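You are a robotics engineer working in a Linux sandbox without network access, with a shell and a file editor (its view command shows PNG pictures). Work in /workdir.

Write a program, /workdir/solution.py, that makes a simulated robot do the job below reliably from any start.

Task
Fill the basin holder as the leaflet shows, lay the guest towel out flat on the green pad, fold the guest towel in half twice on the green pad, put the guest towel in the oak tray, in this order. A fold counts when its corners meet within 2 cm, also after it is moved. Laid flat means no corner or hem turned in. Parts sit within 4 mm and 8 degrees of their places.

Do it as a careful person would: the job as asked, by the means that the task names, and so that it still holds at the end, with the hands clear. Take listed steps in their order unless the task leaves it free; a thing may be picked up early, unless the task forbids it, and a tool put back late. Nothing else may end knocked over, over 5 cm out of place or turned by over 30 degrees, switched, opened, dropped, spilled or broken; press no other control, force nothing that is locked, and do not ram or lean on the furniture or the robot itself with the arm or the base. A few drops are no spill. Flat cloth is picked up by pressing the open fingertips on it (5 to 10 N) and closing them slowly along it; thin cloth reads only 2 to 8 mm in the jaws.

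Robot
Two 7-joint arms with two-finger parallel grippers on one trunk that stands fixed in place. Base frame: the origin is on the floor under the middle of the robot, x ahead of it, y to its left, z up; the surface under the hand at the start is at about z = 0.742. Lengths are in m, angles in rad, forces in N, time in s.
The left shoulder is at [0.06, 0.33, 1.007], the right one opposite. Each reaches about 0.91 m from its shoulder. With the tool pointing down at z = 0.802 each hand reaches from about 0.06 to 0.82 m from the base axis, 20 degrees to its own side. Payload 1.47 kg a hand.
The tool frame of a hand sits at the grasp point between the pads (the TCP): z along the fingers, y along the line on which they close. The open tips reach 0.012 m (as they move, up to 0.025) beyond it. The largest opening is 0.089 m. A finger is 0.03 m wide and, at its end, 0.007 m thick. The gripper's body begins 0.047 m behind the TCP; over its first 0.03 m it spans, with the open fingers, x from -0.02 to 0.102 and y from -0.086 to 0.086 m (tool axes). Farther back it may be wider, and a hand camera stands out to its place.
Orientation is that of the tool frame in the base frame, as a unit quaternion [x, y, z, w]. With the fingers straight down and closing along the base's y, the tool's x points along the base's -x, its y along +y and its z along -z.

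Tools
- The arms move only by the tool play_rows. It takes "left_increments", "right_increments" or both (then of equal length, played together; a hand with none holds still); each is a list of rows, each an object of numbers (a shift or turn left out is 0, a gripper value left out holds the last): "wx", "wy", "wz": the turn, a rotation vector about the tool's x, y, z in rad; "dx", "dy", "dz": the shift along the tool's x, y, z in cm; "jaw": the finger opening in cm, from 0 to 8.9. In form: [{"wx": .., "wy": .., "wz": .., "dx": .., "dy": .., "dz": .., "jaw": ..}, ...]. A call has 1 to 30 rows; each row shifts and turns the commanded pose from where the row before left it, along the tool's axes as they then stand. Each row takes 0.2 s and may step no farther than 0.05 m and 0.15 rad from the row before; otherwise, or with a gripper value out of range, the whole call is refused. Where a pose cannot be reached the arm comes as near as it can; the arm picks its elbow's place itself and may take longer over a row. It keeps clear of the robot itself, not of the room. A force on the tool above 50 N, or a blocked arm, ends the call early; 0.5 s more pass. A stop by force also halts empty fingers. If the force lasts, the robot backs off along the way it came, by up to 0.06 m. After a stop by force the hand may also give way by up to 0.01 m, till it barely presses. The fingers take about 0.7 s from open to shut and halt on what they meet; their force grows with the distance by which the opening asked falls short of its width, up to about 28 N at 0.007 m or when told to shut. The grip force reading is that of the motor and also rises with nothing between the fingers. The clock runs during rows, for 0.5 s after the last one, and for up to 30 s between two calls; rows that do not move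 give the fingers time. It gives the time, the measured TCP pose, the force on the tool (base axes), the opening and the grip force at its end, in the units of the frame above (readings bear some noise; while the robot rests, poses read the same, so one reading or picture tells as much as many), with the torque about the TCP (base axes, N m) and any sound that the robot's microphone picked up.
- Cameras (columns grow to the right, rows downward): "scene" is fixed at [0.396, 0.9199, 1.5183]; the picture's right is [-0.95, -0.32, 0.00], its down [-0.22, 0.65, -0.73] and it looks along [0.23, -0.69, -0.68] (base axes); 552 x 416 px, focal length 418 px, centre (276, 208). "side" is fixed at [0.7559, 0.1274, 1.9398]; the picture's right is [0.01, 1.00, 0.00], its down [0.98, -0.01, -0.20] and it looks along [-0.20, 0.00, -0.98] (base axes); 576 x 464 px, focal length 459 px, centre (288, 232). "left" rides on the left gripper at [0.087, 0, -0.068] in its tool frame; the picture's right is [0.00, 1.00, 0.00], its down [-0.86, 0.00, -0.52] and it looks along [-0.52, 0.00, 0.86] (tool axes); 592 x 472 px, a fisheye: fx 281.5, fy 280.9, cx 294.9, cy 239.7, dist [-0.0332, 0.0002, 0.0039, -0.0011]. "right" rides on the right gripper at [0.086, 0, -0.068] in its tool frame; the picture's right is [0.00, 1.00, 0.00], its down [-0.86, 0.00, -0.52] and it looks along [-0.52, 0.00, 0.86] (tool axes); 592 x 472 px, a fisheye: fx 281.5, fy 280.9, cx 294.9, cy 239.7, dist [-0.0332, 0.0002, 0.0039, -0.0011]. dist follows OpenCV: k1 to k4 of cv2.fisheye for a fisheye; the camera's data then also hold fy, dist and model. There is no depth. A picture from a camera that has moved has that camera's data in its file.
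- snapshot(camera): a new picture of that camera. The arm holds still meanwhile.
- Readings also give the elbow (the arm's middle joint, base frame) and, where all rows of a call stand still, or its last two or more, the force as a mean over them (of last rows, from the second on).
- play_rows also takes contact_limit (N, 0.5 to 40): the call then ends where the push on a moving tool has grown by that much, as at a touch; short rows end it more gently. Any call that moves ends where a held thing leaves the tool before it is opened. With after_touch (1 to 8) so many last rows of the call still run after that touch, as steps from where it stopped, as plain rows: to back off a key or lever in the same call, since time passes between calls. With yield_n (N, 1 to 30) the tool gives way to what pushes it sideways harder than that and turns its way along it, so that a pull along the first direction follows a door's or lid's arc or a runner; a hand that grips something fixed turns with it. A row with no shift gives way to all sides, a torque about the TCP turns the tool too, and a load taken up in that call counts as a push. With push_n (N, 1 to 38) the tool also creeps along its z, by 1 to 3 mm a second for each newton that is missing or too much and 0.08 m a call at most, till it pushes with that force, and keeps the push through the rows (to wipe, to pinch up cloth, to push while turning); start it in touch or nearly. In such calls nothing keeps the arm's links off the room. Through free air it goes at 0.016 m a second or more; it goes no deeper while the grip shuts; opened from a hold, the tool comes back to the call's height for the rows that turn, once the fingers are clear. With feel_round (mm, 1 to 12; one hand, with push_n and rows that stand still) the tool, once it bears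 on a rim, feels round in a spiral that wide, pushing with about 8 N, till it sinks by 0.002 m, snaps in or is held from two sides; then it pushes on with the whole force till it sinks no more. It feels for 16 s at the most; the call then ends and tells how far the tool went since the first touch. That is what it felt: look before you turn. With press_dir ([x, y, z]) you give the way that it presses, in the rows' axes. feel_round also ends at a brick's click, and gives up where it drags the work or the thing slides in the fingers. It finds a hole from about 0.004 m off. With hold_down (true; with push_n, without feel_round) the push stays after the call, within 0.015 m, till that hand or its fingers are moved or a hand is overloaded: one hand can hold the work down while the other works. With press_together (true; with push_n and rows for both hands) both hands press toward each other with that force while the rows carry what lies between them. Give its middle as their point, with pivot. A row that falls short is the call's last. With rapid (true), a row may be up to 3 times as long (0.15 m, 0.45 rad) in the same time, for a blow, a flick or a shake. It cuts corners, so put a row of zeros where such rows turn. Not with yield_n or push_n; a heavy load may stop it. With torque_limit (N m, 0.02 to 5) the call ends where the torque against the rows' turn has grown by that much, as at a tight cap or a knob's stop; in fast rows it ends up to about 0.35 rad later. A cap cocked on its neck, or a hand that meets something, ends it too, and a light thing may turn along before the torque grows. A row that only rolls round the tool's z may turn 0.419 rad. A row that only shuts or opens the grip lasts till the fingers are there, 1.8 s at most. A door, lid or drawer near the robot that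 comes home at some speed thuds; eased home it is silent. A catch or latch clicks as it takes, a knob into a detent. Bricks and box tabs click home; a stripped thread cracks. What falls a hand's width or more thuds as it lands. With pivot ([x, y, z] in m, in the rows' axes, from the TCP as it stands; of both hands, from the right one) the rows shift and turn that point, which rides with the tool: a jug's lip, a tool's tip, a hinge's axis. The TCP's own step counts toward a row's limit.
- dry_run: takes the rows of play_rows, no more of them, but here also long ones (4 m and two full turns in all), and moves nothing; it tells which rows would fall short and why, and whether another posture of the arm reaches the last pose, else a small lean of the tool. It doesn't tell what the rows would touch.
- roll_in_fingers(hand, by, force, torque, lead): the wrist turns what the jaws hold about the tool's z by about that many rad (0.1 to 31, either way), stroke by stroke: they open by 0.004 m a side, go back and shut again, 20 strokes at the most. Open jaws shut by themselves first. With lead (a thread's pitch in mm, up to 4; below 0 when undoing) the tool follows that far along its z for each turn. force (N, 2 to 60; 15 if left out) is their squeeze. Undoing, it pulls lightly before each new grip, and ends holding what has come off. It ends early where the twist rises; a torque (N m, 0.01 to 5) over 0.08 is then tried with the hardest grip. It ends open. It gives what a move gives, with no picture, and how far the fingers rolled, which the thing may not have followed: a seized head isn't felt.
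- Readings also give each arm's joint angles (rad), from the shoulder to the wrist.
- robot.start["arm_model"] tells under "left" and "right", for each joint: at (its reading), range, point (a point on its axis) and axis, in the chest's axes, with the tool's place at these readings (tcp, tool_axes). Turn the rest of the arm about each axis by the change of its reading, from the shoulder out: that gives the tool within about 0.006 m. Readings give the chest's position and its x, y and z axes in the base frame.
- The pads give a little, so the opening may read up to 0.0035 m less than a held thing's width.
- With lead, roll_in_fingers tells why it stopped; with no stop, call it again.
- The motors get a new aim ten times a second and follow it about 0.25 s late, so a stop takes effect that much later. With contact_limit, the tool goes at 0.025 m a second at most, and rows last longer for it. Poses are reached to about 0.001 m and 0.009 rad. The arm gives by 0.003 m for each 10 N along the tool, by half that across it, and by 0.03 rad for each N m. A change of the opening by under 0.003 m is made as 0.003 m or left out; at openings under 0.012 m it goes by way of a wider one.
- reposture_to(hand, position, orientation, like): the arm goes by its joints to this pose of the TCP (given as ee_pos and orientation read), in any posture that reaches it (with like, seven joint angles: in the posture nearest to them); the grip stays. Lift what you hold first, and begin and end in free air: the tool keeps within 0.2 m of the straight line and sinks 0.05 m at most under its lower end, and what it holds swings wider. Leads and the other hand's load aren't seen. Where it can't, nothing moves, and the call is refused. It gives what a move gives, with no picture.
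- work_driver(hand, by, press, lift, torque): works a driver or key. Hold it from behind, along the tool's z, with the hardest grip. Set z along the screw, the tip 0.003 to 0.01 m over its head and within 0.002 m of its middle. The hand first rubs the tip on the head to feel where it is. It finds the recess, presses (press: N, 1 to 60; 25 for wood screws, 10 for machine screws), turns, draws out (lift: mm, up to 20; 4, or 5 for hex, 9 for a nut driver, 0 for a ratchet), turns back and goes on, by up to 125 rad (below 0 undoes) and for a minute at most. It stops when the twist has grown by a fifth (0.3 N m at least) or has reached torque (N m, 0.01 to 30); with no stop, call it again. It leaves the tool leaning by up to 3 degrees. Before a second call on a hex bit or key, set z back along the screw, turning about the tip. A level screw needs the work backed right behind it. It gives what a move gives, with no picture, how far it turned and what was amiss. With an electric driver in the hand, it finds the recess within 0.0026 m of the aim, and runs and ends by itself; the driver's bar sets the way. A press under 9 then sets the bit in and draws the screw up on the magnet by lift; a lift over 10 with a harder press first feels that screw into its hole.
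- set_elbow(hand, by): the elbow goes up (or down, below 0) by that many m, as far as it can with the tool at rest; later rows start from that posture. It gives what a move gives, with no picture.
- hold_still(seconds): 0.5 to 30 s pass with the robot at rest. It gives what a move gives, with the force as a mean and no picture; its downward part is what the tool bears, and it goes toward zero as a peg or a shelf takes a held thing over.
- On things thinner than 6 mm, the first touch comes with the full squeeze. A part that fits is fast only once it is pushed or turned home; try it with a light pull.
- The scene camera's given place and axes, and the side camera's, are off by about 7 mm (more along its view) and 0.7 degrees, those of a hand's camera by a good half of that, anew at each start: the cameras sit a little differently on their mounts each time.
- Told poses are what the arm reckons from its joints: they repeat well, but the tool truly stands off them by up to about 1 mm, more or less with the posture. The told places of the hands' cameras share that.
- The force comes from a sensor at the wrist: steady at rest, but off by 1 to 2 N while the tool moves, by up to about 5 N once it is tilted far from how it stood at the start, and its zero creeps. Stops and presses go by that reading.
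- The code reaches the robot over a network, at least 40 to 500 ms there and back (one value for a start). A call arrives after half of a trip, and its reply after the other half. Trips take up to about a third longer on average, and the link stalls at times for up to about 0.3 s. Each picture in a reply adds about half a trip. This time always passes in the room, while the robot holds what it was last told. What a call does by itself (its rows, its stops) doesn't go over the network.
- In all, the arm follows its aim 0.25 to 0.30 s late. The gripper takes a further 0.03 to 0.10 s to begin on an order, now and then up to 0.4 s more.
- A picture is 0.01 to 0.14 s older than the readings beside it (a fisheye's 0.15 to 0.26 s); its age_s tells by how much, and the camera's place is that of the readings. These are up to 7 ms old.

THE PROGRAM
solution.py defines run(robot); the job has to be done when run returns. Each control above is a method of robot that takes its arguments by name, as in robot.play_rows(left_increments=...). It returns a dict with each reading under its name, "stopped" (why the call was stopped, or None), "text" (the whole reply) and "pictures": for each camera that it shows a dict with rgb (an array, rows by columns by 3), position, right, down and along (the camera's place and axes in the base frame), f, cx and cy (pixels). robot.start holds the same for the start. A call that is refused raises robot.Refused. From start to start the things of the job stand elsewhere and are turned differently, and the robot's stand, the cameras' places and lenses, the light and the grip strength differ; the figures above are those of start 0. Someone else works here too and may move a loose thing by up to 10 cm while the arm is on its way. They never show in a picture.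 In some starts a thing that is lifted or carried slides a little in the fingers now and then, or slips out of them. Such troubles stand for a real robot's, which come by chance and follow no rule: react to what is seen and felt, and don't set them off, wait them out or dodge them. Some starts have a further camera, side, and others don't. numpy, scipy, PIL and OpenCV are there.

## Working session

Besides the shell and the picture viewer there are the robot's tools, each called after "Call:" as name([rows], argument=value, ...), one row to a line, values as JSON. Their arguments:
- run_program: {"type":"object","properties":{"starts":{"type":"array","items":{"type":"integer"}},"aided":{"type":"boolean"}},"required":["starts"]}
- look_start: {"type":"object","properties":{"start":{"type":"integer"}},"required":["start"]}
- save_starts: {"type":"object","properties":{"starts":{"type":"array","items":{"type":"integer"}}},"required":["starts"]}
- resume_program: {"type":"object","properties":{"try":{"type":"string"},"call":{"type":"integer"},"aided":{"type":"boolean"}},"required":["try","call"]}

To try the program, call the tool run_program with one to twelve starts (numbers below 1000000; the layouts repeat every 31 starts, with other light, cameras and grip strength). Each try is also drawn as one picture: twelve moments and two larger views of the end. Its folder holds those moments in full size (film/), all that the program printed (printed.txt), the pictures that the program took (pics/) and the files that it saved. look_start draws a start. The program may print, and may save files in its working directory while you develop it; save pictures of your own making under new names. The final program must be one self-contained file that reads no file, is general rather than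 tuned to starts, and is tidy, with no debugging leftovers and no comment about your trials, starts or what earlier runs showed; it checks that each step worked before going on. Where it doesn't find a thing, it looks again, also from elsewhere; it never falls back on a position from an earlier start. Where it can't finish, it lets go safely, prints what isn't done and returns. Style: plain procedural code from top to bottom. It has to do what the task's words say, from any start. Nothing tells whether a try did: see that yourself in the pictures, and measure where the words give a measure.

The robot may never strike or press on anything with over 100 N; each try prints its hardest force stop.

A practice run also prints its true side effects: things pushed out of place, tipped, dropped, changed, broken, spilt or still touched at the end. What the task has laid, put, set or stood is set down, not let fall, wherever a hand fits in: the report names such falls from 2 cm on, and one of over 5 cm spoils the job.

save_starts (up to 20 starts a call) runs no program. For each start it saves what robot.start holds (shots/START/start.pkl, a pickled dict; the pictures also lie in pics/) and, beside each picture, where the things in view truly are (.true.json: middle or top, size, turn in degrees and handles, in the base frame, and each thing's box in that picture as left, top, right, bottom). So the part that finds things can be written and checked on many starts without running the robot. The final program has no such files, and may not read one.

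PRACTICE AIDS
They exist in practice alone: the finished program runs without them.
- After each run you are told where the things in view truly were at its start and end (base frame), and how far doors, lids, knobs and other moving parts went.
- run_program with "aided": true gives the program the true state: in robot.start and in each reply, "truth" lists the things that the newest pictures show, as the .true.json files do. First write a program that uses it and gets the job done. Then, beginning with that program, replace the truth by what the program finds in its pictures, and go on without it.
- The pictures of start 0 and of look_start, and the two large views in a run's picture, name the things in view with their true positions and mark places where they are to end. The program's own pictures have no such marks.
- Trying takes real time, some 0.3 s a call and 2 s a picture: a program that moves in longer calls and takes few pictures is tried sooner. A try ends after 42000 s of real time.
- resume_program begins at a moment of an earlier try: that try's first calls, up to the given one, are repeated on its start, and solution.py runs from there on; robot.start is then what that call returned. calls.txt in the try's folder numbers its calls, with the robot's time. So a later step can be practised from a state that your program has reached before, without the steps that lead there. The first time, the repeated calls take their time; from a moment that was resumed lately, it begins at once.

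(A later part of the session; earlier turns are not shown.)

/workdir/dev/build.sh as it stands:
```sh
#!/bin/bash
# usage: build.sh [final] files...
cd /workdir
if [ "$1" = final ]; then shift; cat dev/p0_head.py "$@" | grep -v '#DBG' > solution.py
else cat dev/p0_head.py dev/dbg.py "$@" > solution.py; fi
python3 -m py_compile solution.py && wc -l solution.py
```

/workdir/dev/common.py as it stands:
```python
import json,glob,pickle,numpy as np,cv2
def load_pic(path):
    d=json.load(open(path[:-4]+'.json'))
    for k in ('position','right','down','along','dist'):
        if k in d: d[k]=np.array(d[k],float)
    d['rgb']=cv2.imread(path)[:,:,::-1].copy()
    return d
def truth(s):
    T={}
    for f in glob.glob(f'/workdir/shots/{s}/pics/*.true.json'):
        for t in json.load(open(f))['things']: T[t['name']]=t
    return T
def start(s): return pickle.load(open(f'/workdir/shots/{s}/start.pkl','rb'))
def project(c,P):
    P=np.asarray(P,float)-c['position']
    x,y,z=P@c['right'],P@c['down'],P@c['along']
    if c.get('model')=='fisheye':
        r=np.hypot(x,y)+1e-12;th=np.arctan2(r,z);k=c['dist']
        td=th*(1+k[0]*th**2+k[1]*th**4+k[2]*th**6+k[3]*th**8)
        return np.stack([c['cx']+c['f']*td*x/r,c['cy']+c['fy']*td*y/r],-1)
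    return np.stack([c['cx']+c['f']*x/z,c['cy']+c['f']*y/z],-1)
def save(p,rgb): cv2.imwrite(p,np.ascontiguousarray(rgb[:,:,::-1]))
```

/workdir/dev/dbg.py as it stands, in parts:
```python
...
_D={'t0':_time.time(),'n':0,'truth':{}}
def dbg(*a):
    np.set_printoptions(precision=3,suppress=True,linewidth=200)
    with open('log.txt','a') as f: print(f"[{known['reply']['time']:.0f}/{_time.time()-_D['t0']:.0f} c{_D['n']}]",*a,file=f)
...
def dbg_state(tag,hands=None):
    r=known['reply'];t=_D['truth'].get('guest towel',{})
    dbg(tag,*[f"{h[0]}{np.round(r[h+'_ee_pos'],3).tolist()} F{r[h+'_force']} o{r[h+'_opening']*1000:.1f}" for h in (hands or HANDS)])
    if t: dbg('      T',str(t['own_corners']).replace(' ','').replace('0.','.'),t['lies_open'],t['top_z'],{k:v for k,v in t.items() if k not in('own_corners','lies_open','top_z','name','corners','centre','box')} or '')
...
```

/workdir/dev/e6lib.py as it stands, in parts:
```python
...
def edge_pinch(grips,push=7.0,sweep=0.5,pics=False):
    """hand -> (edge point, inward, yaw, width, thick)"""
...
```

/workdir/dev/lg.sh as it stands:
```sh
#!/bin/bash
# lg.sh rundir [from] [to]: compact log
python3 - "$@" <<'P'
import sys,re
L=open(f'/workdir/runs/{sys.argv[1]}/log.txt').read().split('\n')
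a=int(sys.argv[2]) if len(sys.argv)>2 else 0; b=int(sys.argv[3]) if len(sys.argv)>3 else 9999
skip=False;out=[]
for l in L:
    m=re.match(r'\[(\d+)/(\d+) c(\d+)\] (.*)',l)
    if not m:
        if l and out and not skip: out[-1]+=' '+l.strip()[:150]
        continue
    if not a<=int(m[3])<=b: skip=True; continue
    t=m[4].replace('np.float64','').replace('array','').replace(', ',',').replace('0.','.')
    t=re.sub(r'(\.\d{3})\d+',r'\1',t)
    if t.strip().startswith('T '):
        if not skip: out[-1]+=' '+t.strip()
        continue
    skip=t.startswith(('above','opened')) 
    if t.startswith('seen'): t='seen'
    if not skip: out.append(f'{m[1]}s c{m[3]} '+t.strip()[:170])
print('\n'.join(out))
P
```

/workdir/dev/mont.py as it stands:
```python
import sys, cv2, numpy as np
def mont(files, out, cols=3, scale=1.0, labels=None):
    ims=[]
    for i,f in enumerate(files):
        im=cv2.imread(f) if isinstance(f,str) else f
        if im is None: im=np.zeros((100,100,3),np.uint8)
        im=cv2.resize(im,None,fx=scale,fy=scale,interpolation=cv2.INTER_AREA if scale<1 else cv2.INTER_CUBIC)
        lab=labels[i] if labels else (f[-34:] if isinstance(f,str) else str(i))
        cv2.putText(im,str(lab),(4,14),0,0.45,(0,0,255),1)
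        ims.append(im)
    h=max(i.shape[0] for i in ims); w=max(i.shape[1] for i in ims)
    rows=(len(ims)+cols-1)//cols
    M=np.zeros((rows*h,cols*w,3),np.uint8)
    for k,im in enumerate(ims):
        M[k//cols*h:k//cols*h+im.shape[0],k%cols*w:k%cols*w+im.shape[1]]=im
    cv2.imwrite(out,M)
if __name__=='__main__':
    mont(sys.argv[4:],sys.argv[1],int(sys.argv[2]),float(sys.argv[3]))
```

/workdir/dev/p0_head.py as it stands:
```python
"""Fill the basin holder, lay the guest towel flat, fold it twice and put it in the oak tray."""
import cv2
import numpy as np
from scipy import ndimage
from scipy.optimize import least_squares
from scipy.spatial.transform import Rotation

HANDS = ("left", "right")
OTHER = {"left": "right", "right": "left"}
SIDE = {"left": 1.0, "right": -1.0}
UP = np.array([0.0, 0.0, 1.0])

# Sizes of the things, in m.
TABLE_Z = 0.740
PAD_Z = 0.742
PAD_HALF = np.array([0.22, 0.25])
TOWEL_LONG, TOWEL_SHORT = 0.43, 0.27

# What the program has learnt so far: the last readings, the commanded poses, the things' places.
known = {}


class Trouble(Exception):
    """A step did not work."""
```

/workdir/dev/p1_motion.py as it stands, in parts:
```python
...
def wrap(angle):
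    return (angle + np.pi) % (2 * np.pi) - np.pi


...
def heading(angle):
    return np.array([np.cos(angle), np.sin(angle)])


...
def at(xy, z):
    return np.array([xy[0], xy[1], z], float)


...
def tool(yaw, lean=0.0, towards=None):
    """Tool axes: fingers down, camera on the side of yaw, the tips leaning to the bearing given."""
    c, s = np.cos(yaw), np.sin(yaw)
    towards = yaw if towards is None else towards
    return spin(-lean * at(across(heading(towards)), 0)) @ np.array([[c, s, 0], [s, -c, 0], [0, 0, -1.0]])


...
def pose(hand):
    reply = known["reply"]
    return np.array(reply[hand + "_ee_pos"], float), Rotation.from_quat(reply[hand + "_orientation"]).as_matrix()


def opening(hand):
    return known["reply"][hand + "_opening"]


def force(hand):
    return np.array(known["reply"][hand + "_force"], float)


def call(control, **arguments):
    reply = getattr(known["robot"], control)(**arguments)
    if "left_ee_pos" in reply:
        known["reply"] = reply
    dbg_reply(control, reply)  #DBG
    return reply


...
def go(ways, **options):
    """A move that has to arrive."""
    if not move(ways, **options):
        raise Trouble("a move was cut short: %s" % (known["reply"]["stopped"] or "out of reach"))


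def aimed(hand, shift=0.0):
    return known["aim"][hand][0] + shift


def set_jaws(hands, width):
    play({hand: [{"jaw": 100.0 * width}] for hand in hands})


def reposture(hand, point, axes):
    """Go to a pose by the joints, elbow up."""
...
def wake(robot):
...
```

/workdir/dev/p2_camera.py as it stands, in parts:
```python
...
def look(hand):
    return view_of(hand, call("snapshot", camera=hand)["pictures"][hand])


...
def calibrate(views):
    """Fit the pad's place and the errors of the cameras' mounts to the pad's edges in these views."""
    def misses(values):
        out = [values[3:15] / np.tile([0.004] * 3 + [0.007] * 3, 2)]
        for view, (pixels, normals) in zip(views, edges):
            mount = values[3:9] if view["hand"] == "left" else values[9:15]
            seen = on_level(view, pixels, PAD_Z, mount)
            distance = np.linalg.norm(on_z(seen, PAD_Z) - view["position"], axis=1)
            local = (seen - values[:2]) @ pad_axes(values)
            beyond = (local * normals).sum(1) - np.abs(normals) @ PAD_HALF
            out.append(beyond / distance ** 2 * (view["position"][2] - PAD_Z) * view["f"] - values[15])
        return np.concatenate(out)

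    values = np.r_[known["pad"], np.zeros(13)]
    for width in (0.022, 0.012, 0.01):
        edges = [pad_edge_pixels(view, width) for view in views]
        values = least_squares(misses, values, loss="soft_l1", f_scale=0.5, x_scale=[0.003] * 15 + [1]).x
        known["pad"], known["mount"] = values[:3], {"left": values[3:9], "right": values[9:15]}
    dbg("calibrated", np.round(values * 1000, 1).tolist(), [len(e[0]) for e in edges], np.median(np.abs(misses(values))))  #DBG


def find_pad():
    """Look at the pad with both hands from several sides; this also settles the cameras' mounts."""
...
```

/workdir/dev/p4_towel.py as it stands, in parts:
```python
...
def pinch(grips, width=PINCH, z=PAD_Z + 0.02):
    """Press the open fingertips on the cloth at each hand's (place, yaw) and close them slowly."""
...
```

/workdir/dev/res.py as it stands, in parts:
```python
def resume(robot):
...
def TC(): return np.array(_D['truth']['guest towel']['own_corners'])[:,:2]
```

View /workdir/v/a.png

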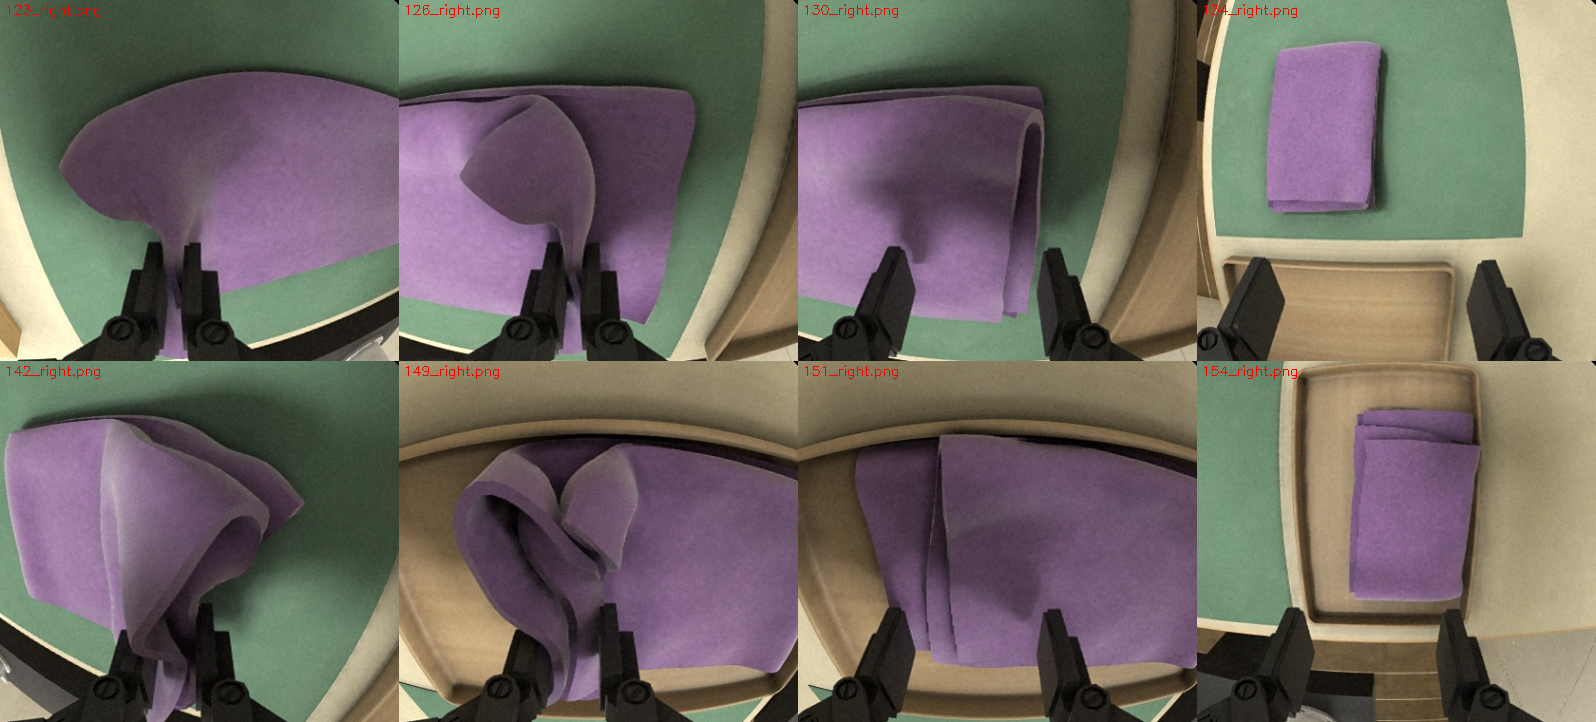

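```bash
cd /workdir
cat > dev/e8.py <<'P'
def run(robot):
    try: run2(robot)
    except Trouble as e: dbg('TROUBLE',e)
def run2(robot):
    resume(robot); X=np.array([1.0,0]); Y=np.array([0,1.0]); known['along']=Y; h='right'
    reposture('right',at([0.48,-0.3],0.9),tool(0)); go({'left':[(at([0.45,0.45],1.05),tool(-1.57))]})
    E=TC().mean(0)
    edge_pinch({h:(E+0.05*X,Y,0.0,0.055,0.022)})
    tray=np.array([0.488,-0.49]); ax=tool(np.pi/2)
    end=tray+X*(0.107-0.055)+0.012*Y
    go({h:[(aimed(h,[0,0.08,0.1]),tool(0)),aimed(h,[0,0.1,0.2]),(at(end-0.19*X,0.746+0.024+0.2),ax)]},speed=0.15,rest=2); dbg_state('hung')
    go({h:[at(end-0.03*X,0.746+0.024+0.024+0.035),at(end,0.746+0.024+0.024+0.008)]},speed=0.12); dbg_state('laid'); look(h)
    set_jaws([h],0.03); dbg_state('open1',[h])
    go({h:[aimed(h,[0.026,0,0])]},jaw=0.085,speed=0.05); dbg_state('open2',[h]); look(h)
    go({h:[aimed(h,0.06*UP)]},speed=0.1); dbg_state('up',[h]); look(h)
    E=TC().mean(0)
    edge_pinch({h:(E+0.03*Y,-X,np.pi/2,0.055,0.026)})
    end=np.array([0.5,-0.3])
    go({h:[aimed(h,[-0.08,0,0.1]),aimed(h,[-0.1,0,0.2]),(at(end+0.19*Y,0.742+0.024+0.2),tool(0))]},speed=0.15,rest=2); dbg_state('hung')
    go({h:[at(end+0.03*Y,0.742+0.024+0.024+0.035),(at(end,0.742+0.02+0.024+0.008),tool(0,0.6,-np.pi/2))]},speed=0.12); dbg_state('laid'); look(h)
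    set_jaws([h],0.03); dbg_state('open1',[h])
    go({h:[aimed(h,[0,-0.022,0.015])]},jaw=0.085,speed=0.05); dbg_state('open2',[h]); look(h)
    go({h:[aimed(h,0.06*UP)]},speed=0.1); dbg_state('up',[h]); look(h)
P
dev/build.sh dev/p1_motion.py dev/p2_camera.py dev/p4_towel.py dev/res.py dev/e6lib.py dev/e8.py; sed -n 104,108p runs/012_start25/calls.txt
```

```text
895 solution.py
104 200.7 s play_rows
105 204.9 s play_rows
106 205.2 s snapshot
107 205.6 s snapshot
108 209.0 s reposture_to
```

Call:
resume_program(try="012_start25", call=106, aided=true)

```text
start 25: the program ran to its end; ended at 258 s after 27 calls; force stops 0; side effects: none; picture: runs/013_start25/film.png
truly, at the start (base frame, m): basin holder middle [0.493, 0.244, 0.755], turned -1.0 degrees; toothbrush tube middle [0.569, 0.31, 0.79], turned -70.0 degrees; tooth beaker middle [0.372, 0.418, 0.783], turned -104.0 degrees; mouthwash bottle middle [0.668, 0.228, 0.782], turned 60.0 degrees; hand cream bottle middle [0.411, 0.319, 0.782], turned -98.0 degrees; wrapped soap middle [0.803, 0.098, 0.762], turned -52.0 degrees; guest towel middle [0.484, -0.116, 0.764], its own corners [[0.38, -0.168, 0.745], [0.47, -0.193, 0.753], [0.604, -0.22, 0.745], [0.404, -0.141, 0.803]], 26% lying open; green pad top [0.528, -0.1, 0.742], turned -90.0 degrees; towel tray top [0.488, -0.49, 0.746], turned -90.0 degrees
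truly, at the end (base frame, m): basin holder middle [0.493, 0.244, 0.755], turned -1.0 degrees; toothbrush tube middle [0.569, 0.31, 0.79], turned -70.0 degrees; tooth beaker middle [0.372, 0.418, 0.783], turned -104.0 degrees; mouthwash bottle middle [0.668, 0.228, 0.782], turned 60.0 degrees; hand cream bottle middle [0.411, 0.319, 0.782], turned -98.0 degrees; wrapped soap middle [0.803, 0.098, 0.762], turned -52.0 degrees; guest towel middle [0.517, -0.259, 0.755], its own corners [[0.47, -0.367, 0.757], [0.461, -0.335, 0.763], [0.486, -0.38, 0.753], [0.466, -0.38, 0.758]], 26% lying open; green pad top [0.528, -0.1, 0.742], turned -90.0 degrees; towel tray top [0.478, -0.49, 0.746], turned -90.0 degrees; oak tray middle [0.478, -0.49, 0.754], turned -90.0 degrees; basin set leaflet middle [0.836, 0.449, 0.873], turned -96.0 degrees
```

```bash
cd /workdir; R=$(ls runs | tail -1); dev/lg.sh $R; python3 - $R <<'P'
import sys,glob; sys.path.insert(0,'dev')
from mont import mont
import cv2
fs=sorted(glob.glob(f'runs/{sys.argv[1]}/pics/*.png'))[1:]
mont([cv2.imread(f)[20:400,90:510] for f in fs],'v/a.png',3,0.9,[f[-13:] for f in fs])
P
```

```text
206s c0 pad [ .527 -.1    .005]
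206s c0 calibrated [527.0,-10.3,5.1,2.6,-14.4,-6.3,-26.7,2.3,-2.4,9.4,-5.7,-.1,-2.4,-4.0,-4.3,2057.9]
221s c5 shut r[.472,-.271,.78] F[-.8,-3.4,3.9] o16.8 T [[.43,-.281,.759],[.42,-.27,.785],[.43,-.27,.745],[.419,-.283,.757]] .23 .794
222s c6 lifted r[.47,-.269,.808] F[-.1,1.0,-.4] o16.4 T [[.428,-.278,.786],[.417,-.264,.815],[.428,-.264,.771],[.417,-.281,.783]] .23 .82
227s c7 hung l[.45,.448,1.048] F[-.1,-.5,-.3] o88.4 r[.351,-.478,.967] F[.4,.3,-.3] o11.5 T [[.363,-.521,.946],[.337,-.533,.968],[.37,-.515,.923],[.372,-.529,.944]] .07 .971
230s c8 laid l[.45,.449,1.048] F[-.1,-.2,.0] o88.4 r[.54,-.476,.8] F[-.1,.1,1.1] o11.5 T [[.554,-.519,.778],[.531,-.531,.801],[.563,-.507,.753],[.564,-.526,.775]] .24 .803
232s c10 open1 r[.54,-.476,.799] F[.4,.1,.3] o29.6 T [[.564,-.519,.775],[.551,-.533,.794],[.574,-.509,.749],[.574,-.526,.767]] .25 .801
233s c11 open2 r[.566,-.476,.798] F[.0,.2,.1] o85.3 T [[.578,-.518,.76],[.565,-.533,.766],[.577,-.511,.749],[.58,-.527,.754]] .26 .79
235s c13 up r[.567,-.476,.859] F[.3,.2,-.1] o85.3 T [[.578,-.518,.76],[.565,-.533,.766],[.577,-.511,.749],[.58,-.527,.754]] .26 .79
243s c17 shut r[.54,-.49,.783] F[3.0,.7,4.9] o15.1 T [[.546,-.517,.774],[.531,-.531,.793],[.533,-.506,.752],[.55,-.515,.755]] .24 .798
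244s c18 lifted r[.539,-.489,.81] F[.4,1.0,-1.2] o14.5 T [[.545,-.517,.802],[.53,-.531,.82],[.532,-.505,.779],[.547,-.516,.781]] .24 .823
249s c19 hung l[.45,.449,1.048] F[-.5,-.3,-.2] o88.4 r[.499,-.11,.964] F[-.1,.0,-.1] o14.1 T [[.468,-.122,.961],[.459,-.1,.969],[.48,-.119,.935],[.471,-.131,.943]] .07 .97
253s c20 laid l[.45,.449,1.048] F[-.5,-.3,-.4] o88.4 r[.5,-.3,.792] F[1.2,.4,.9] o14.1 T [[.469,-.312,.796],[.461,-.288,.788],[.481,-.324,.772],[.474,-.33,.786]] .22 .809
255s c22 open1 r[.5,-.3,.792] F[1.0,-1.5,1.5] o29.6 T [[.467,-.303,.802],[.46,-.288,.788],[.473,-.335,.782],[.467,-.33,.793]] .22 .802
256s c23 open2 r[.499,-.323,.807] F[1.0,-.8,.6] o84.8 T [[.47,-.367,.757],[.461,-.335,.763],[.486,-.38,.753],[.466,-.38,.758]] .26 .788
258s c25 up r[.499,-.322,.867] F[1.1,-.9,.3] o84.8 T [[.47,-.367,.757],[.461,-.335,.763],[.486,-.38,.753],[.466,-.38,.758]] .26 .788
```

View /workdir/v/a.png

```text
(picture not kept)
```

```bash
cd /workdir
cat dev/leaf.py; ls v runs/003_start0/pics | tr '\n' ' '; python3 - <<'P'
import sys; sys.path.insert(0,'dev')
from common import *
T=truth(0)
for n,t in T.items(): print(n,{k:v for k,v in t.items() if k not in('name','box')})
P
```

```text
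import sys; sys.path.insert(0,'dev')
from common import *; from mont import mont
out=[];labs=[]
for s in range(31):
    T=truth(s); 
    if 'green pad' in T: p=np.array(T['green pad']['top'])
    elif 'oak tray' in T: p=np.array(T['oak tray']['centre'])+[0.04,0.39,0]
    else: p=np.array([0.53,0.1,0])
    c=np.array([0.916,0.454,0.873])+[p[0]-0.578,p[1]-0.05,0]
    u,v=np.meshgrid(np.linspace(0.26,-0.26,380),np.linspace(0.06,-0.2,190))
    P=c+u[...,None]*np.array([0,1,0])+v[...,None]*np.array([0.57,0,0.82])
    best=None
    for n,cam in start(s)['pictures'].items():
        if n not in('scene','side'): continue
        q=project(cam,P).astype(np.float32)
        H,W=cam['rgb'].shape[:2]
        ins=((q[...,0]>0)&(q[...,0]<W)&(q[...,1]>0)&(q[...,1]<H)).mean()
        a=cv2.contourArea(q[[0,0,-1,-1],[0,-1,-1,0]],True)*ins
        if best is None or a>best[0]: best=(a,cv2.remap(cam['rgb'][:,:,::-1],q[...,0],q[...,1],cv2.INTER_CUBIC))
    out.append(best[1]);labs.append(s)
mont(out,'v/m1.png',5,1,labs)
runs/003_start0/pics: 000_left.json 000_left.png 000_right.json 000_right.png 000_scene.json 000_scene.png 000_side.json 000_side.png 002_left.json 002_left.png 004_left.json 004_left.png 007_left.json 007_left.png 009_left.json 009_left.png 012_left.json 012_left.png 014_right.json 014_right.png 017_right.json 017_right.png  v: a.png cal2.txt log.txt m1.png m2.png map.png basin holder {'centre': [0.518, 0.32, 0.757], 'size': [0.243, 0.072, 0.03], 'yaw': -7.0, 'tilt': 2, 'foot_top_z': [0.74, 0.773]}
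toothbrush tube {'centre': [0.695, 0.483, 0.79], 'size': [0.02, 0.02, 0.1], 'yaw': -123.0, 'tilt': 0, 'foot_top_z': [0.74, 0.84]}
tooth beaker {'centre': [0.389, 0.453, 0.783], 'size': [0.056, 0.055, 0.085], 'yaw': 157.0, 'tilt': 0, 'foot_top_z': [0.74, 0.825]}
mouthwash bottle {'centre': [0.704, 0.383, 0.782], 'size': [0.03, 0.03, 0.083], 'yaw': -61.0, 'tilt': 0, 'foot_top_z': [0.74, 0.823]}
hand cream bottle {'centre': [0.625, 0.579, 0.782], 'size': [0.03, 0.03, 0.083], 'yaw': -63.0, 'tilt': 0, 'foot_top_z': [0.74, 0.823]}
wrapped soap {'centre': [0.485, 0.554, 0.762], 'size': [0.018, 0.05, 0.045], 'yaw': 132.0, 'tilt': 0, 'foot_top_z': [0.74, 0.785]}
guest towel {'centre': [0.539, -0.01, 0.763], 'corners': [[0.424, 0.002, 0.757], [0.63, -0.158, 0.748], [0.645, -0.011, 0.745], [0.54, 0.113, 0.757]], 'top_z': 0.805, 'own_corners': [[0.43, 0.007, 0.745], [0.505, -0.079, 0.746], [0.63, -0.158, 0.748], [0.448, 0.001, 0.804]], 'lies_open': 0.26}
green pad {'top': [0.578, 0.05, 0.742], 'size': [0.5, 0.44], 'yaw': -90.0}
towel tray {'top': [0.538, -0.34, 0.746], 'size': [0.203, 0.318], 'yaw': -90.0}
oak tray {'centre': [0.538, -0.34, 0.754], 'size': [0.215, 0.33, 0.028], 'yaw': -90.0, 'tilt': 0, 'foot_top_z': [0.74, 0.768]}
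```

```bash
cd /workdir; python3 - <<'P'
import sys; sys.path.insert(0,'dev')
from mont import mont
import cv2
fs=[f'runs/003_start0/pics/{n}_left.png' for n in ('002','004','007','009','012')]+['start0/pics/000_left.png']
mont(fs,'v/a.png',3,0.95)
P
```

```text
(no output)
```

View /workdir/v/a.png

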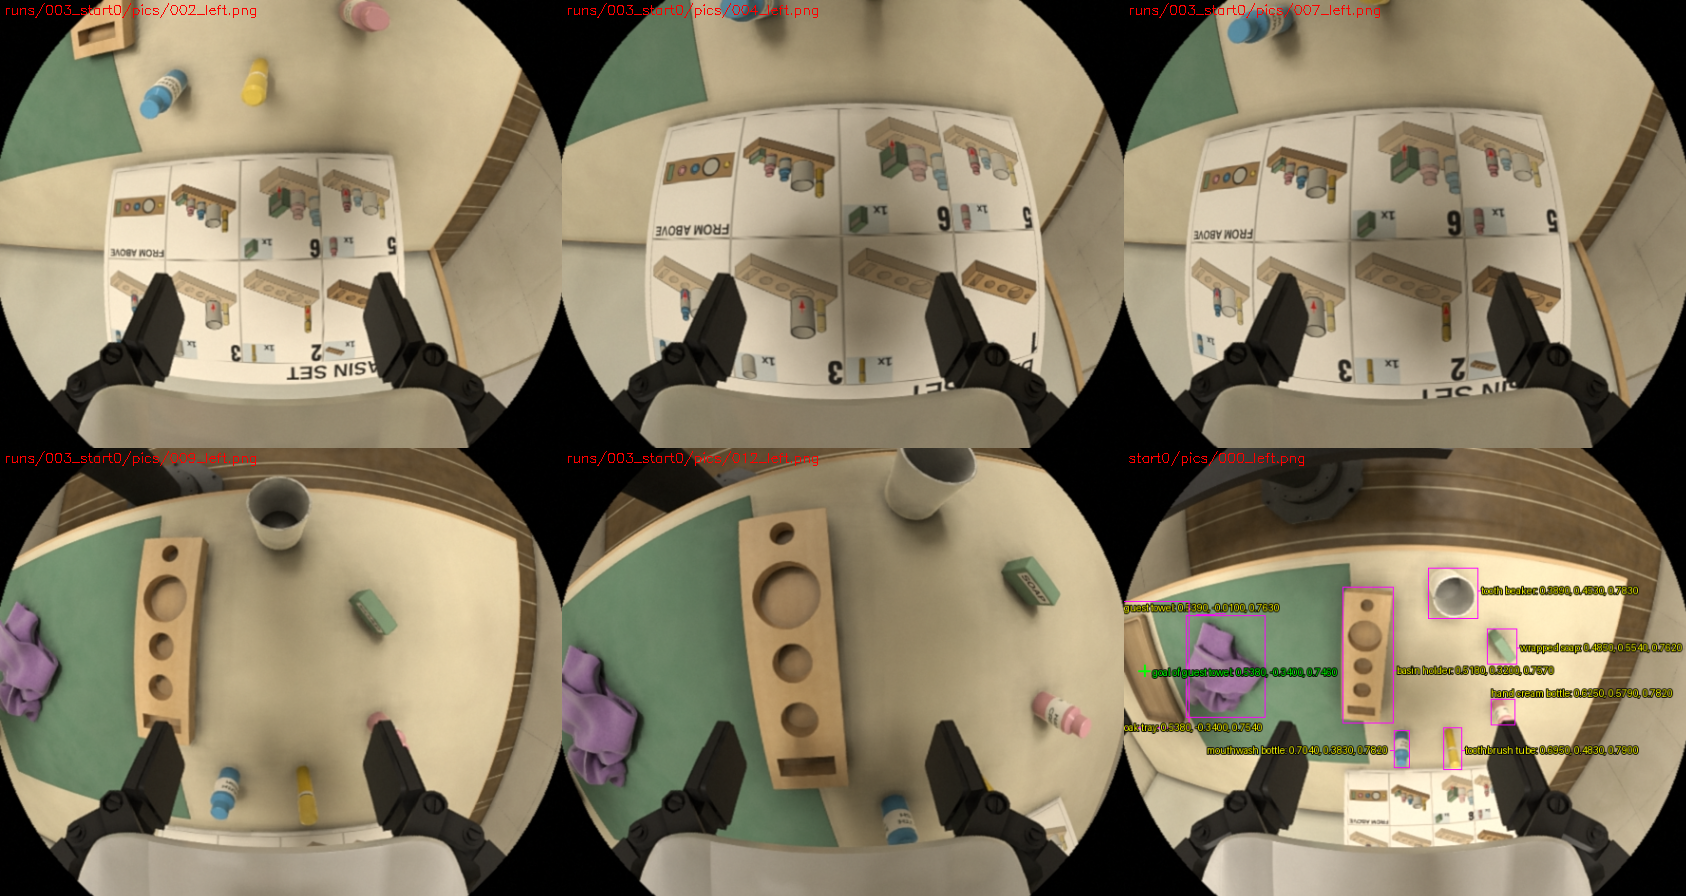

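```bash
cd /workdir; python3 - <<'P'
import sys; sys.path.insert(0,'dev')
from common import *
from mont import mont
a=np.radians(-7);u=np.array([np.cos(a),np.sin(a),0]);v=np.array([-u[1],u[0],0])
U,Vv=np.meshgrid(np.arange(-.14,.14,.0002),np.arange(.05,-.05,-.0002))
P=np.array([.518,.32,.772])+U[...,None]*u+Vv[...,None]*v
ims=[]
for n in('009','012'):
    c=load_pic(f'runs/003_start0/pics/{n}_left.png'); print(c['position'])
    im=cv2.remap(c['rgb'],project(c,P).astype(np.float32),None,cv2.INTER_CUBIC)[...,::-1].copy()
    im=np.clip((im.astype(float)-30)*1.4,0,255).astype(np.uint8)
    for k in range(0,1400,50): cv2.line(im,(k,0),(k,12),(255,0,0),1)
    ims.append(im)
mont(ims,'v/a.png',1,1)
P
```

```text
[0.4866 0.4501 1.0408]
[0.4886 0.3621 0.97  ]
```

View /workdir/v/a.png

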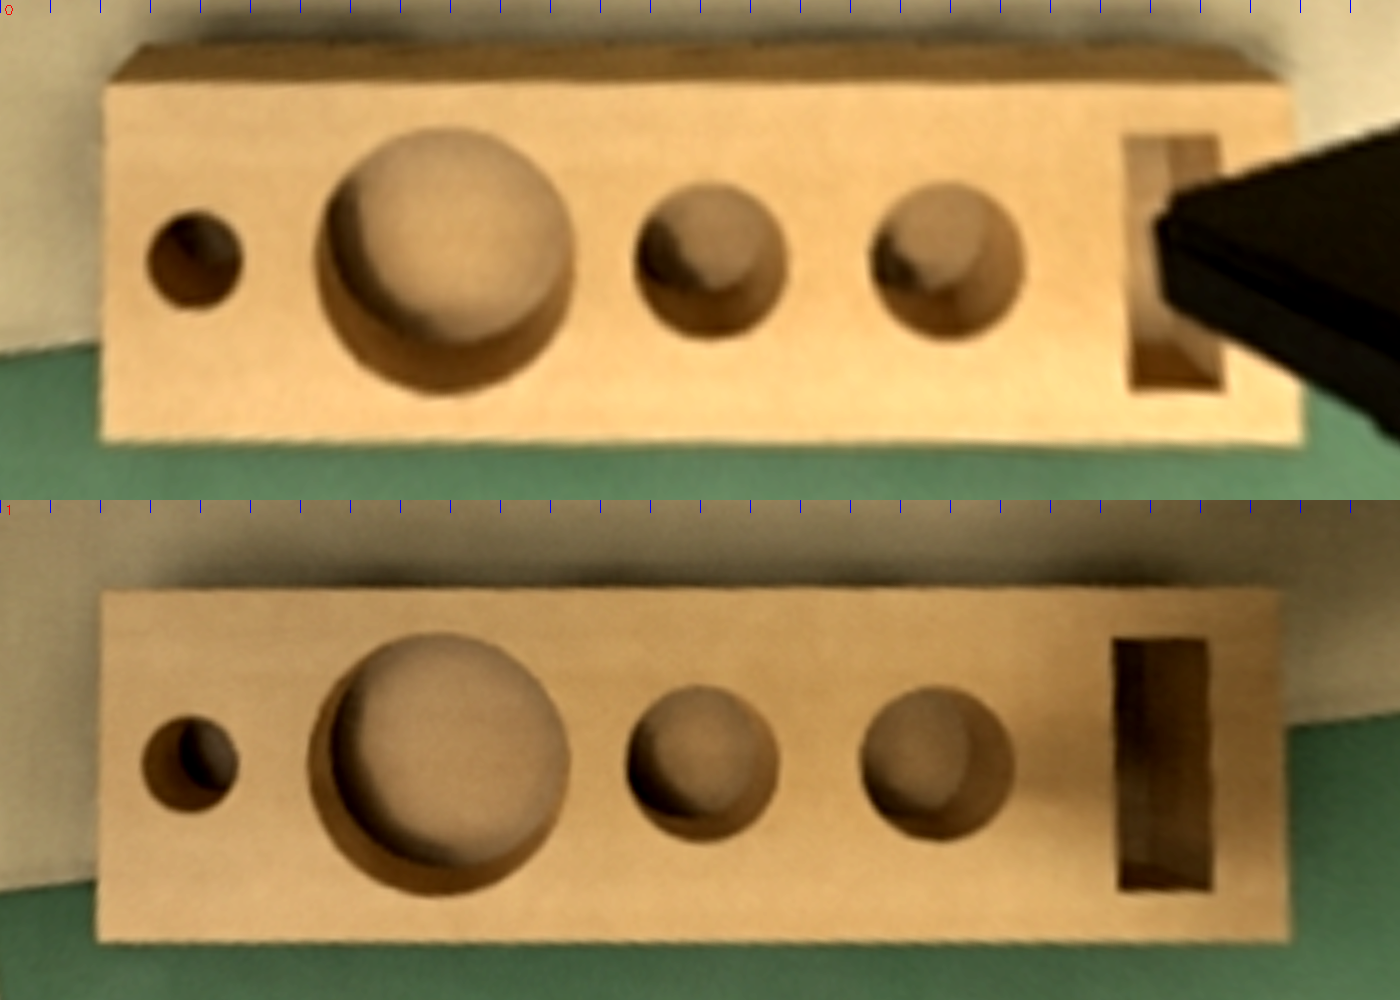

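```bash
cd /workdir
python3 - <<'P'
import sys; sys.path.insert(0,'dev')
from common import *
for s in range(31):
    T=truth(s); t=T.get('basin holder')
    if not t: print(s,'none'); continue
    a=np.radians(t['yaw']);u=np.array([np.cos(a),np.sin(a)])
    d=[np.linalg.norm(np.array(t['centre'][:2])+k*u-[.06,.33]) for k in(-.103,.096)]
    far={n.split()[0]:round(float(np.linalg.norm(np.array(x['centre'][:2])-[.06,.33])),2) for n,x in T.items() if 'size' in x and 'centre' in x and x['size'][0]<.06 and np.linalg.norm(np.array(x['centre'][:2])-[.06,.33])>.69}
    if max(d)>.68 or far or min(d)<.33: print(s,np.round(d,2),t['yaw'],t['tilt'],far)
P
cat > dev/e9.py <<'P'
def run(robot):
    wake(robot); T=_D['truth']; T.update({t['name']:t for t in robot.start['truth']})
    views=find_pad(); dbg('pad',known['pad'])
    for p,yaw,lean in (((0.52,0.45,1.06),0,0.45),((0.64,0.28,1.06),0,0.45),((0.5,0.42,1.0),1.57,0.3)):
        go({'left':[(np.array(p),tool(yaw,lean))]},rest=3); look('left')
    H=np.array(T['basin holder']['centre'])[:2]; a=np.radians(T['basin holder']['yaw'])
    for yaw in (a+1.57,a,a-1.57):
        go({'left':[(at(H-0.03*heading(yaw),0.9),tool(yaw))]},rest=3); look('left')
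    for n,u,w,zg in (('toothbrush tube',-.1028,.02,.08),('tooth beaker',-.0518,.056,.072),('mouthwash bottle',.0021,.03,.06),('hand cream bottle',.05,.03,.06),('wrapped soap',.0962,.05,.052)):
        c=np.array(T[n]['centre'])[:2]; yaw=0.0 if 'soap' not in n else wrap(2*np.radians(T[n]['yaw']))/2
        go({'left':[at(aimed('left'),0.93),(at(c,0.93),tool(yaw)),at(c,0.875)]},jaw=min(w+0.03,0.088),rest=3); look('left')
        go({'left':[at(c,0.74+zg)]},rest=2,speed=0.1); look('left')
        set_jaws(['left'],0); dbg(n,'shut',opening('left'),T[n]); look('left')
        H=np.array(T['basin holder']['centre'])[:2]; a=np.radians(T['basin holder']['yaw']); s=H+u*heading(a)
        go({'left':[at(c,0.86+zg),(at(s,0.86+zg),tool(a)),at(s,0.778+zg)]},rest=3); look('left'); dbg('over',pose('left')[0],T[n])
        r=call('play_rows',left_increments=[{'dz':0.0}]*10,push_n=8,feel_round=4); dbg('in',pose('left')[0],force('left'),T[n],T['basin holder'])
        known['aim']['left']=pose('left'); look('left')
        set_jaws(['left'],w+0.014); go({'left':[aimed('left',0.07*UP)]},speed=0.1); look('left'); dbg('free',T[n])
P
sed -i 's/^PAD_HALF = .*/PAD_HALF = np.array([0.225, 0.255])/' dev/p0_head.py
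python3 - <<'P'
s=open('/workdir/dev/p2_camera.py').read()
s=s.replace(" * view[\"f\"] - values[15])"," * view[\"f\"])").replace("np.zeros(13)]","np.zeros(12)]").replace("x_scale=[0.003] * 15 + [1]","x_scale=0.003")
open('/workdir/dev/p2_camera.py','w').write(s)
P
dev/build.sh dev/p1_motion.py dev/p2_camera.py dev/p4_towel.py dev/e9.py
```

```text
1 [0.67 0.47] 174.0 0 {'toothbrush': 0.8}
2 [0.46 0.65] -1.0 0 {'toothbrush': 0.76, 'mouthwash': 0.72}
3 [0.63 0.61] -75.0 0 {'tooth': 0.75}
4 [0.58 0.38] 171.0 0 {'toothbrush': 0.71, 'mouthwash': 0.75, 'wrapped': 0.73}
5 [0.59 0.54] -107.0 1 {'mouthwash': 0.75}
6 [0.42 0.6 ] -41.0 1 {'toothbrush': 0.75}
7 [0.56 0.37] 147.0 1 {'toothbrush': 0.75}
8 [0.31 0.5 ] 0.0 0 {}
10 [0.28 0.48] -3.0 0 {'tooth': 0.78}
12 [0.58 0.43] 132.0 1 {'mouthwash': 0.71, 'wrapped': 0.73}
13 [0.62 0.42] -172.0 0 {'tooth': 0.75}
15 [0.46 0.66] 2.0 0 {'mouthwash': 0.76}
18 [0.44 0.63] 12.0 1 {'toothbrush': 0.72, 'mouthwash': 0.89, 'wrapped': 0.77}
19 [0.58 0.59] 95.0 0 {'mouthwash': 0.73}
21 [0.33 0.53] 3.0 0 {}
23 [0.74 0.66] -122.0 1 {'toothbrush': 0.7}
24 [0.3  0.39] -84.0 1 {}
25 [0.34 0.54] -1.0 0 {'wrapped': 0.78}
26 [0.42 0.62] 4.0 0 {'mouthwash': 0.71, 'wrapped': 0.77}
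27 [0.29 0.49] 0.0 2 {}
28 [0.44 0.63] 3.0 2 {'toothbrush': 0.71}
29 [0.35 0.55] 2.0 0 {'mouthwash': 0.7}
845 solution.py
```

Call:
run_program(starts=[0,4], aided=true)

```text
start 0: the program ran to its end; ended at 186 s after 85 calls; force stops 0; side effects: none; picture: runs/014_start0/film.png
truly, at the start (base frame, m): basin holder middle [0.518, 0.32, 0.757], turned -7.0 degrees; toothbrush tube middle [0.695, 0.483, 0.79], turned -123.0 degrees; tooth beaker middle [0.389, 0.453, 0.783], turned 157.0 degrees; mouthwash bottle middle [0.704, 0.383, 0.782], turned -61.0 degrees; hand cream bottle middle [0.625, 0.579, 0.782], turned -63.0 degrees; wrapped soap middle [0.485, 0.554, 0.762], turned 132.0 degrees; guest towel middle [0.539, -0.01, 0.763], its own corners [[0.43, 0.007, 0.745], [0.505, -0.079, 0.746], [0.63, -0.158, 0.748], [0.448, 0.001, 0.804]], 26% lying open; green pad top [0.578, 0.05, 0.742], turned -90.0 degrees; towel tray top [0.538, -0.34, 0.746], turned -90.0 degrees; oak tray middle [0.538, -0.34, 0.754], turned -90.0 degrees
truly, at the end (base frame, m): basin holder middle [0.51, 0.332, 0.756], turned -6.0 degrees; toothbrush tube middle [0.409, 0.343, 0.799], turned -133.0 degrees; tooth beaker middle [0.459, 0.338, 0.792], turned 147.0 degrees; mouthwash bottle middle [0.513, 0.332, 0.791], turned -61.0 degrees; hand cream bottle middle [0.561, 0.328, 0.791], turned -68.0 degrees; wrapped soap middle [0.606, 0.323, 0.772], turned 174.0 degrees; guest towel middle [0.539, -0.01, 0.763], its own corners [[0.43, 0.007, 0.745], [0.505, -0.079, 0.746], [0.63, -0.158, 0.748], [0.448, 0.001, 0.804]], 26% lying open; green pad top [0.578, 0.05, 0.742], turned -90.0 degrees; towel tray top [0.538, -0.34, 0.746], turned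 -90.0 degrees; oak tray middle [0.538, -0.34, 0.754], turned -90.0 degrees; basin set leaflet middle [0.916, 0.454, 0.873], turned -88.0 degrees

start 4: the program crashed; ended at 44 s after 22 calls; force stops 0; side effects: none; picture: runs/014_start4/film.png
truly, at the start (base frame, m): basin holder middle [0.533, 0.323, 0.755], turned 171.0 degrees; toothbrush tube middle [0.772, 0.329, 0.79], turned -88.0 degrees; tooth beaker middle [0.662, 0.468, 0.783], turned -111.0 degrees; mouthwash bottle middle [0.807, 0.424, 0.782], turned 118.0 degrees; hand cream bottle middle [0.561, 0.508, 0.782], turned -33.0 degrees; wrapped soap middle [0.772, 0.502, 0.762], turned 149.0 degrees; guest towel middle [0.574, -0.012, 0.763], its own corners [[0.472, -0.062, 0.745], [0.561, -0.089, 0.753], [0.709, -0.092, 0.747], [0.496, -0.034, 0.802]], 26% lying open; green pad top [0.628, 0.0, 0.742], turned -90.0 degrees; towel tray top [0.588, -0.39, 0.746], turned -90.0 degrees
truly, at the end (base frame, m): basin holder middle [0.533, 0.323, 0.755], turned 171.0 degrees; toothbrush tube middle [0.772, 0.329, 0.79], turned -88.0 degrees; tooth beaker middle [0.662, 0.468, 0.783], turned -111.0 degrees; mouthwash bottle middle [0.807, 0.424, 0.782], turned 118.0 degrees; hand cream bottle middle [0.561, 0.508, 0.782], turned -33.0 degrees; wrapped soap middle [0.772, 0.502, 0.762], turned 149.0 degrees; guest towel middle [0.574, -0.012, 0.763], its own corners [[0.472, -0.062, 0.745], [0.561, -0.089, 0.753], [0.709, -0.092, 0.747], [0.496, -0.034, 0.802]], 26% lying open; green pad top [0.628, 0.0, 0.742], turned -90.0 degrees; towel tray top [0.588, -0.39, 0.746], turned -90.0 degrees; basin set leaflet middle [0.966, 0.434, 0.873], turned -87.0 degrees;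 oak tray middle [0.588, -0.39, 0.754], turned -90.0 degrees
Traceback (most recent call last):
  File "solution.py", line 838, in run
    go({'left':[at(aimed('left'),0.93),(at(c,0.93),tool(yaw)),at(c,0.875)]},jaw=min(w+0.03,0.088),rest=3); look('left')
    ~~^^^^^^^^^^^^^^^^^^^^^^^^^^^^^^^^^^^^^^^^^^^^^^^^^^^^^^^^^^^^^^^^^^^^^^^^^^^^^^^^^^^^^^^^^^^^^^^^^^^
  File "solution.py", line 257, in go
    raise Trouble("a move was cut short: %s" % (known["reply"]["stopped"] or "out of reach"))
<run_path>.Trouble: a move was cut short: out of reach
```

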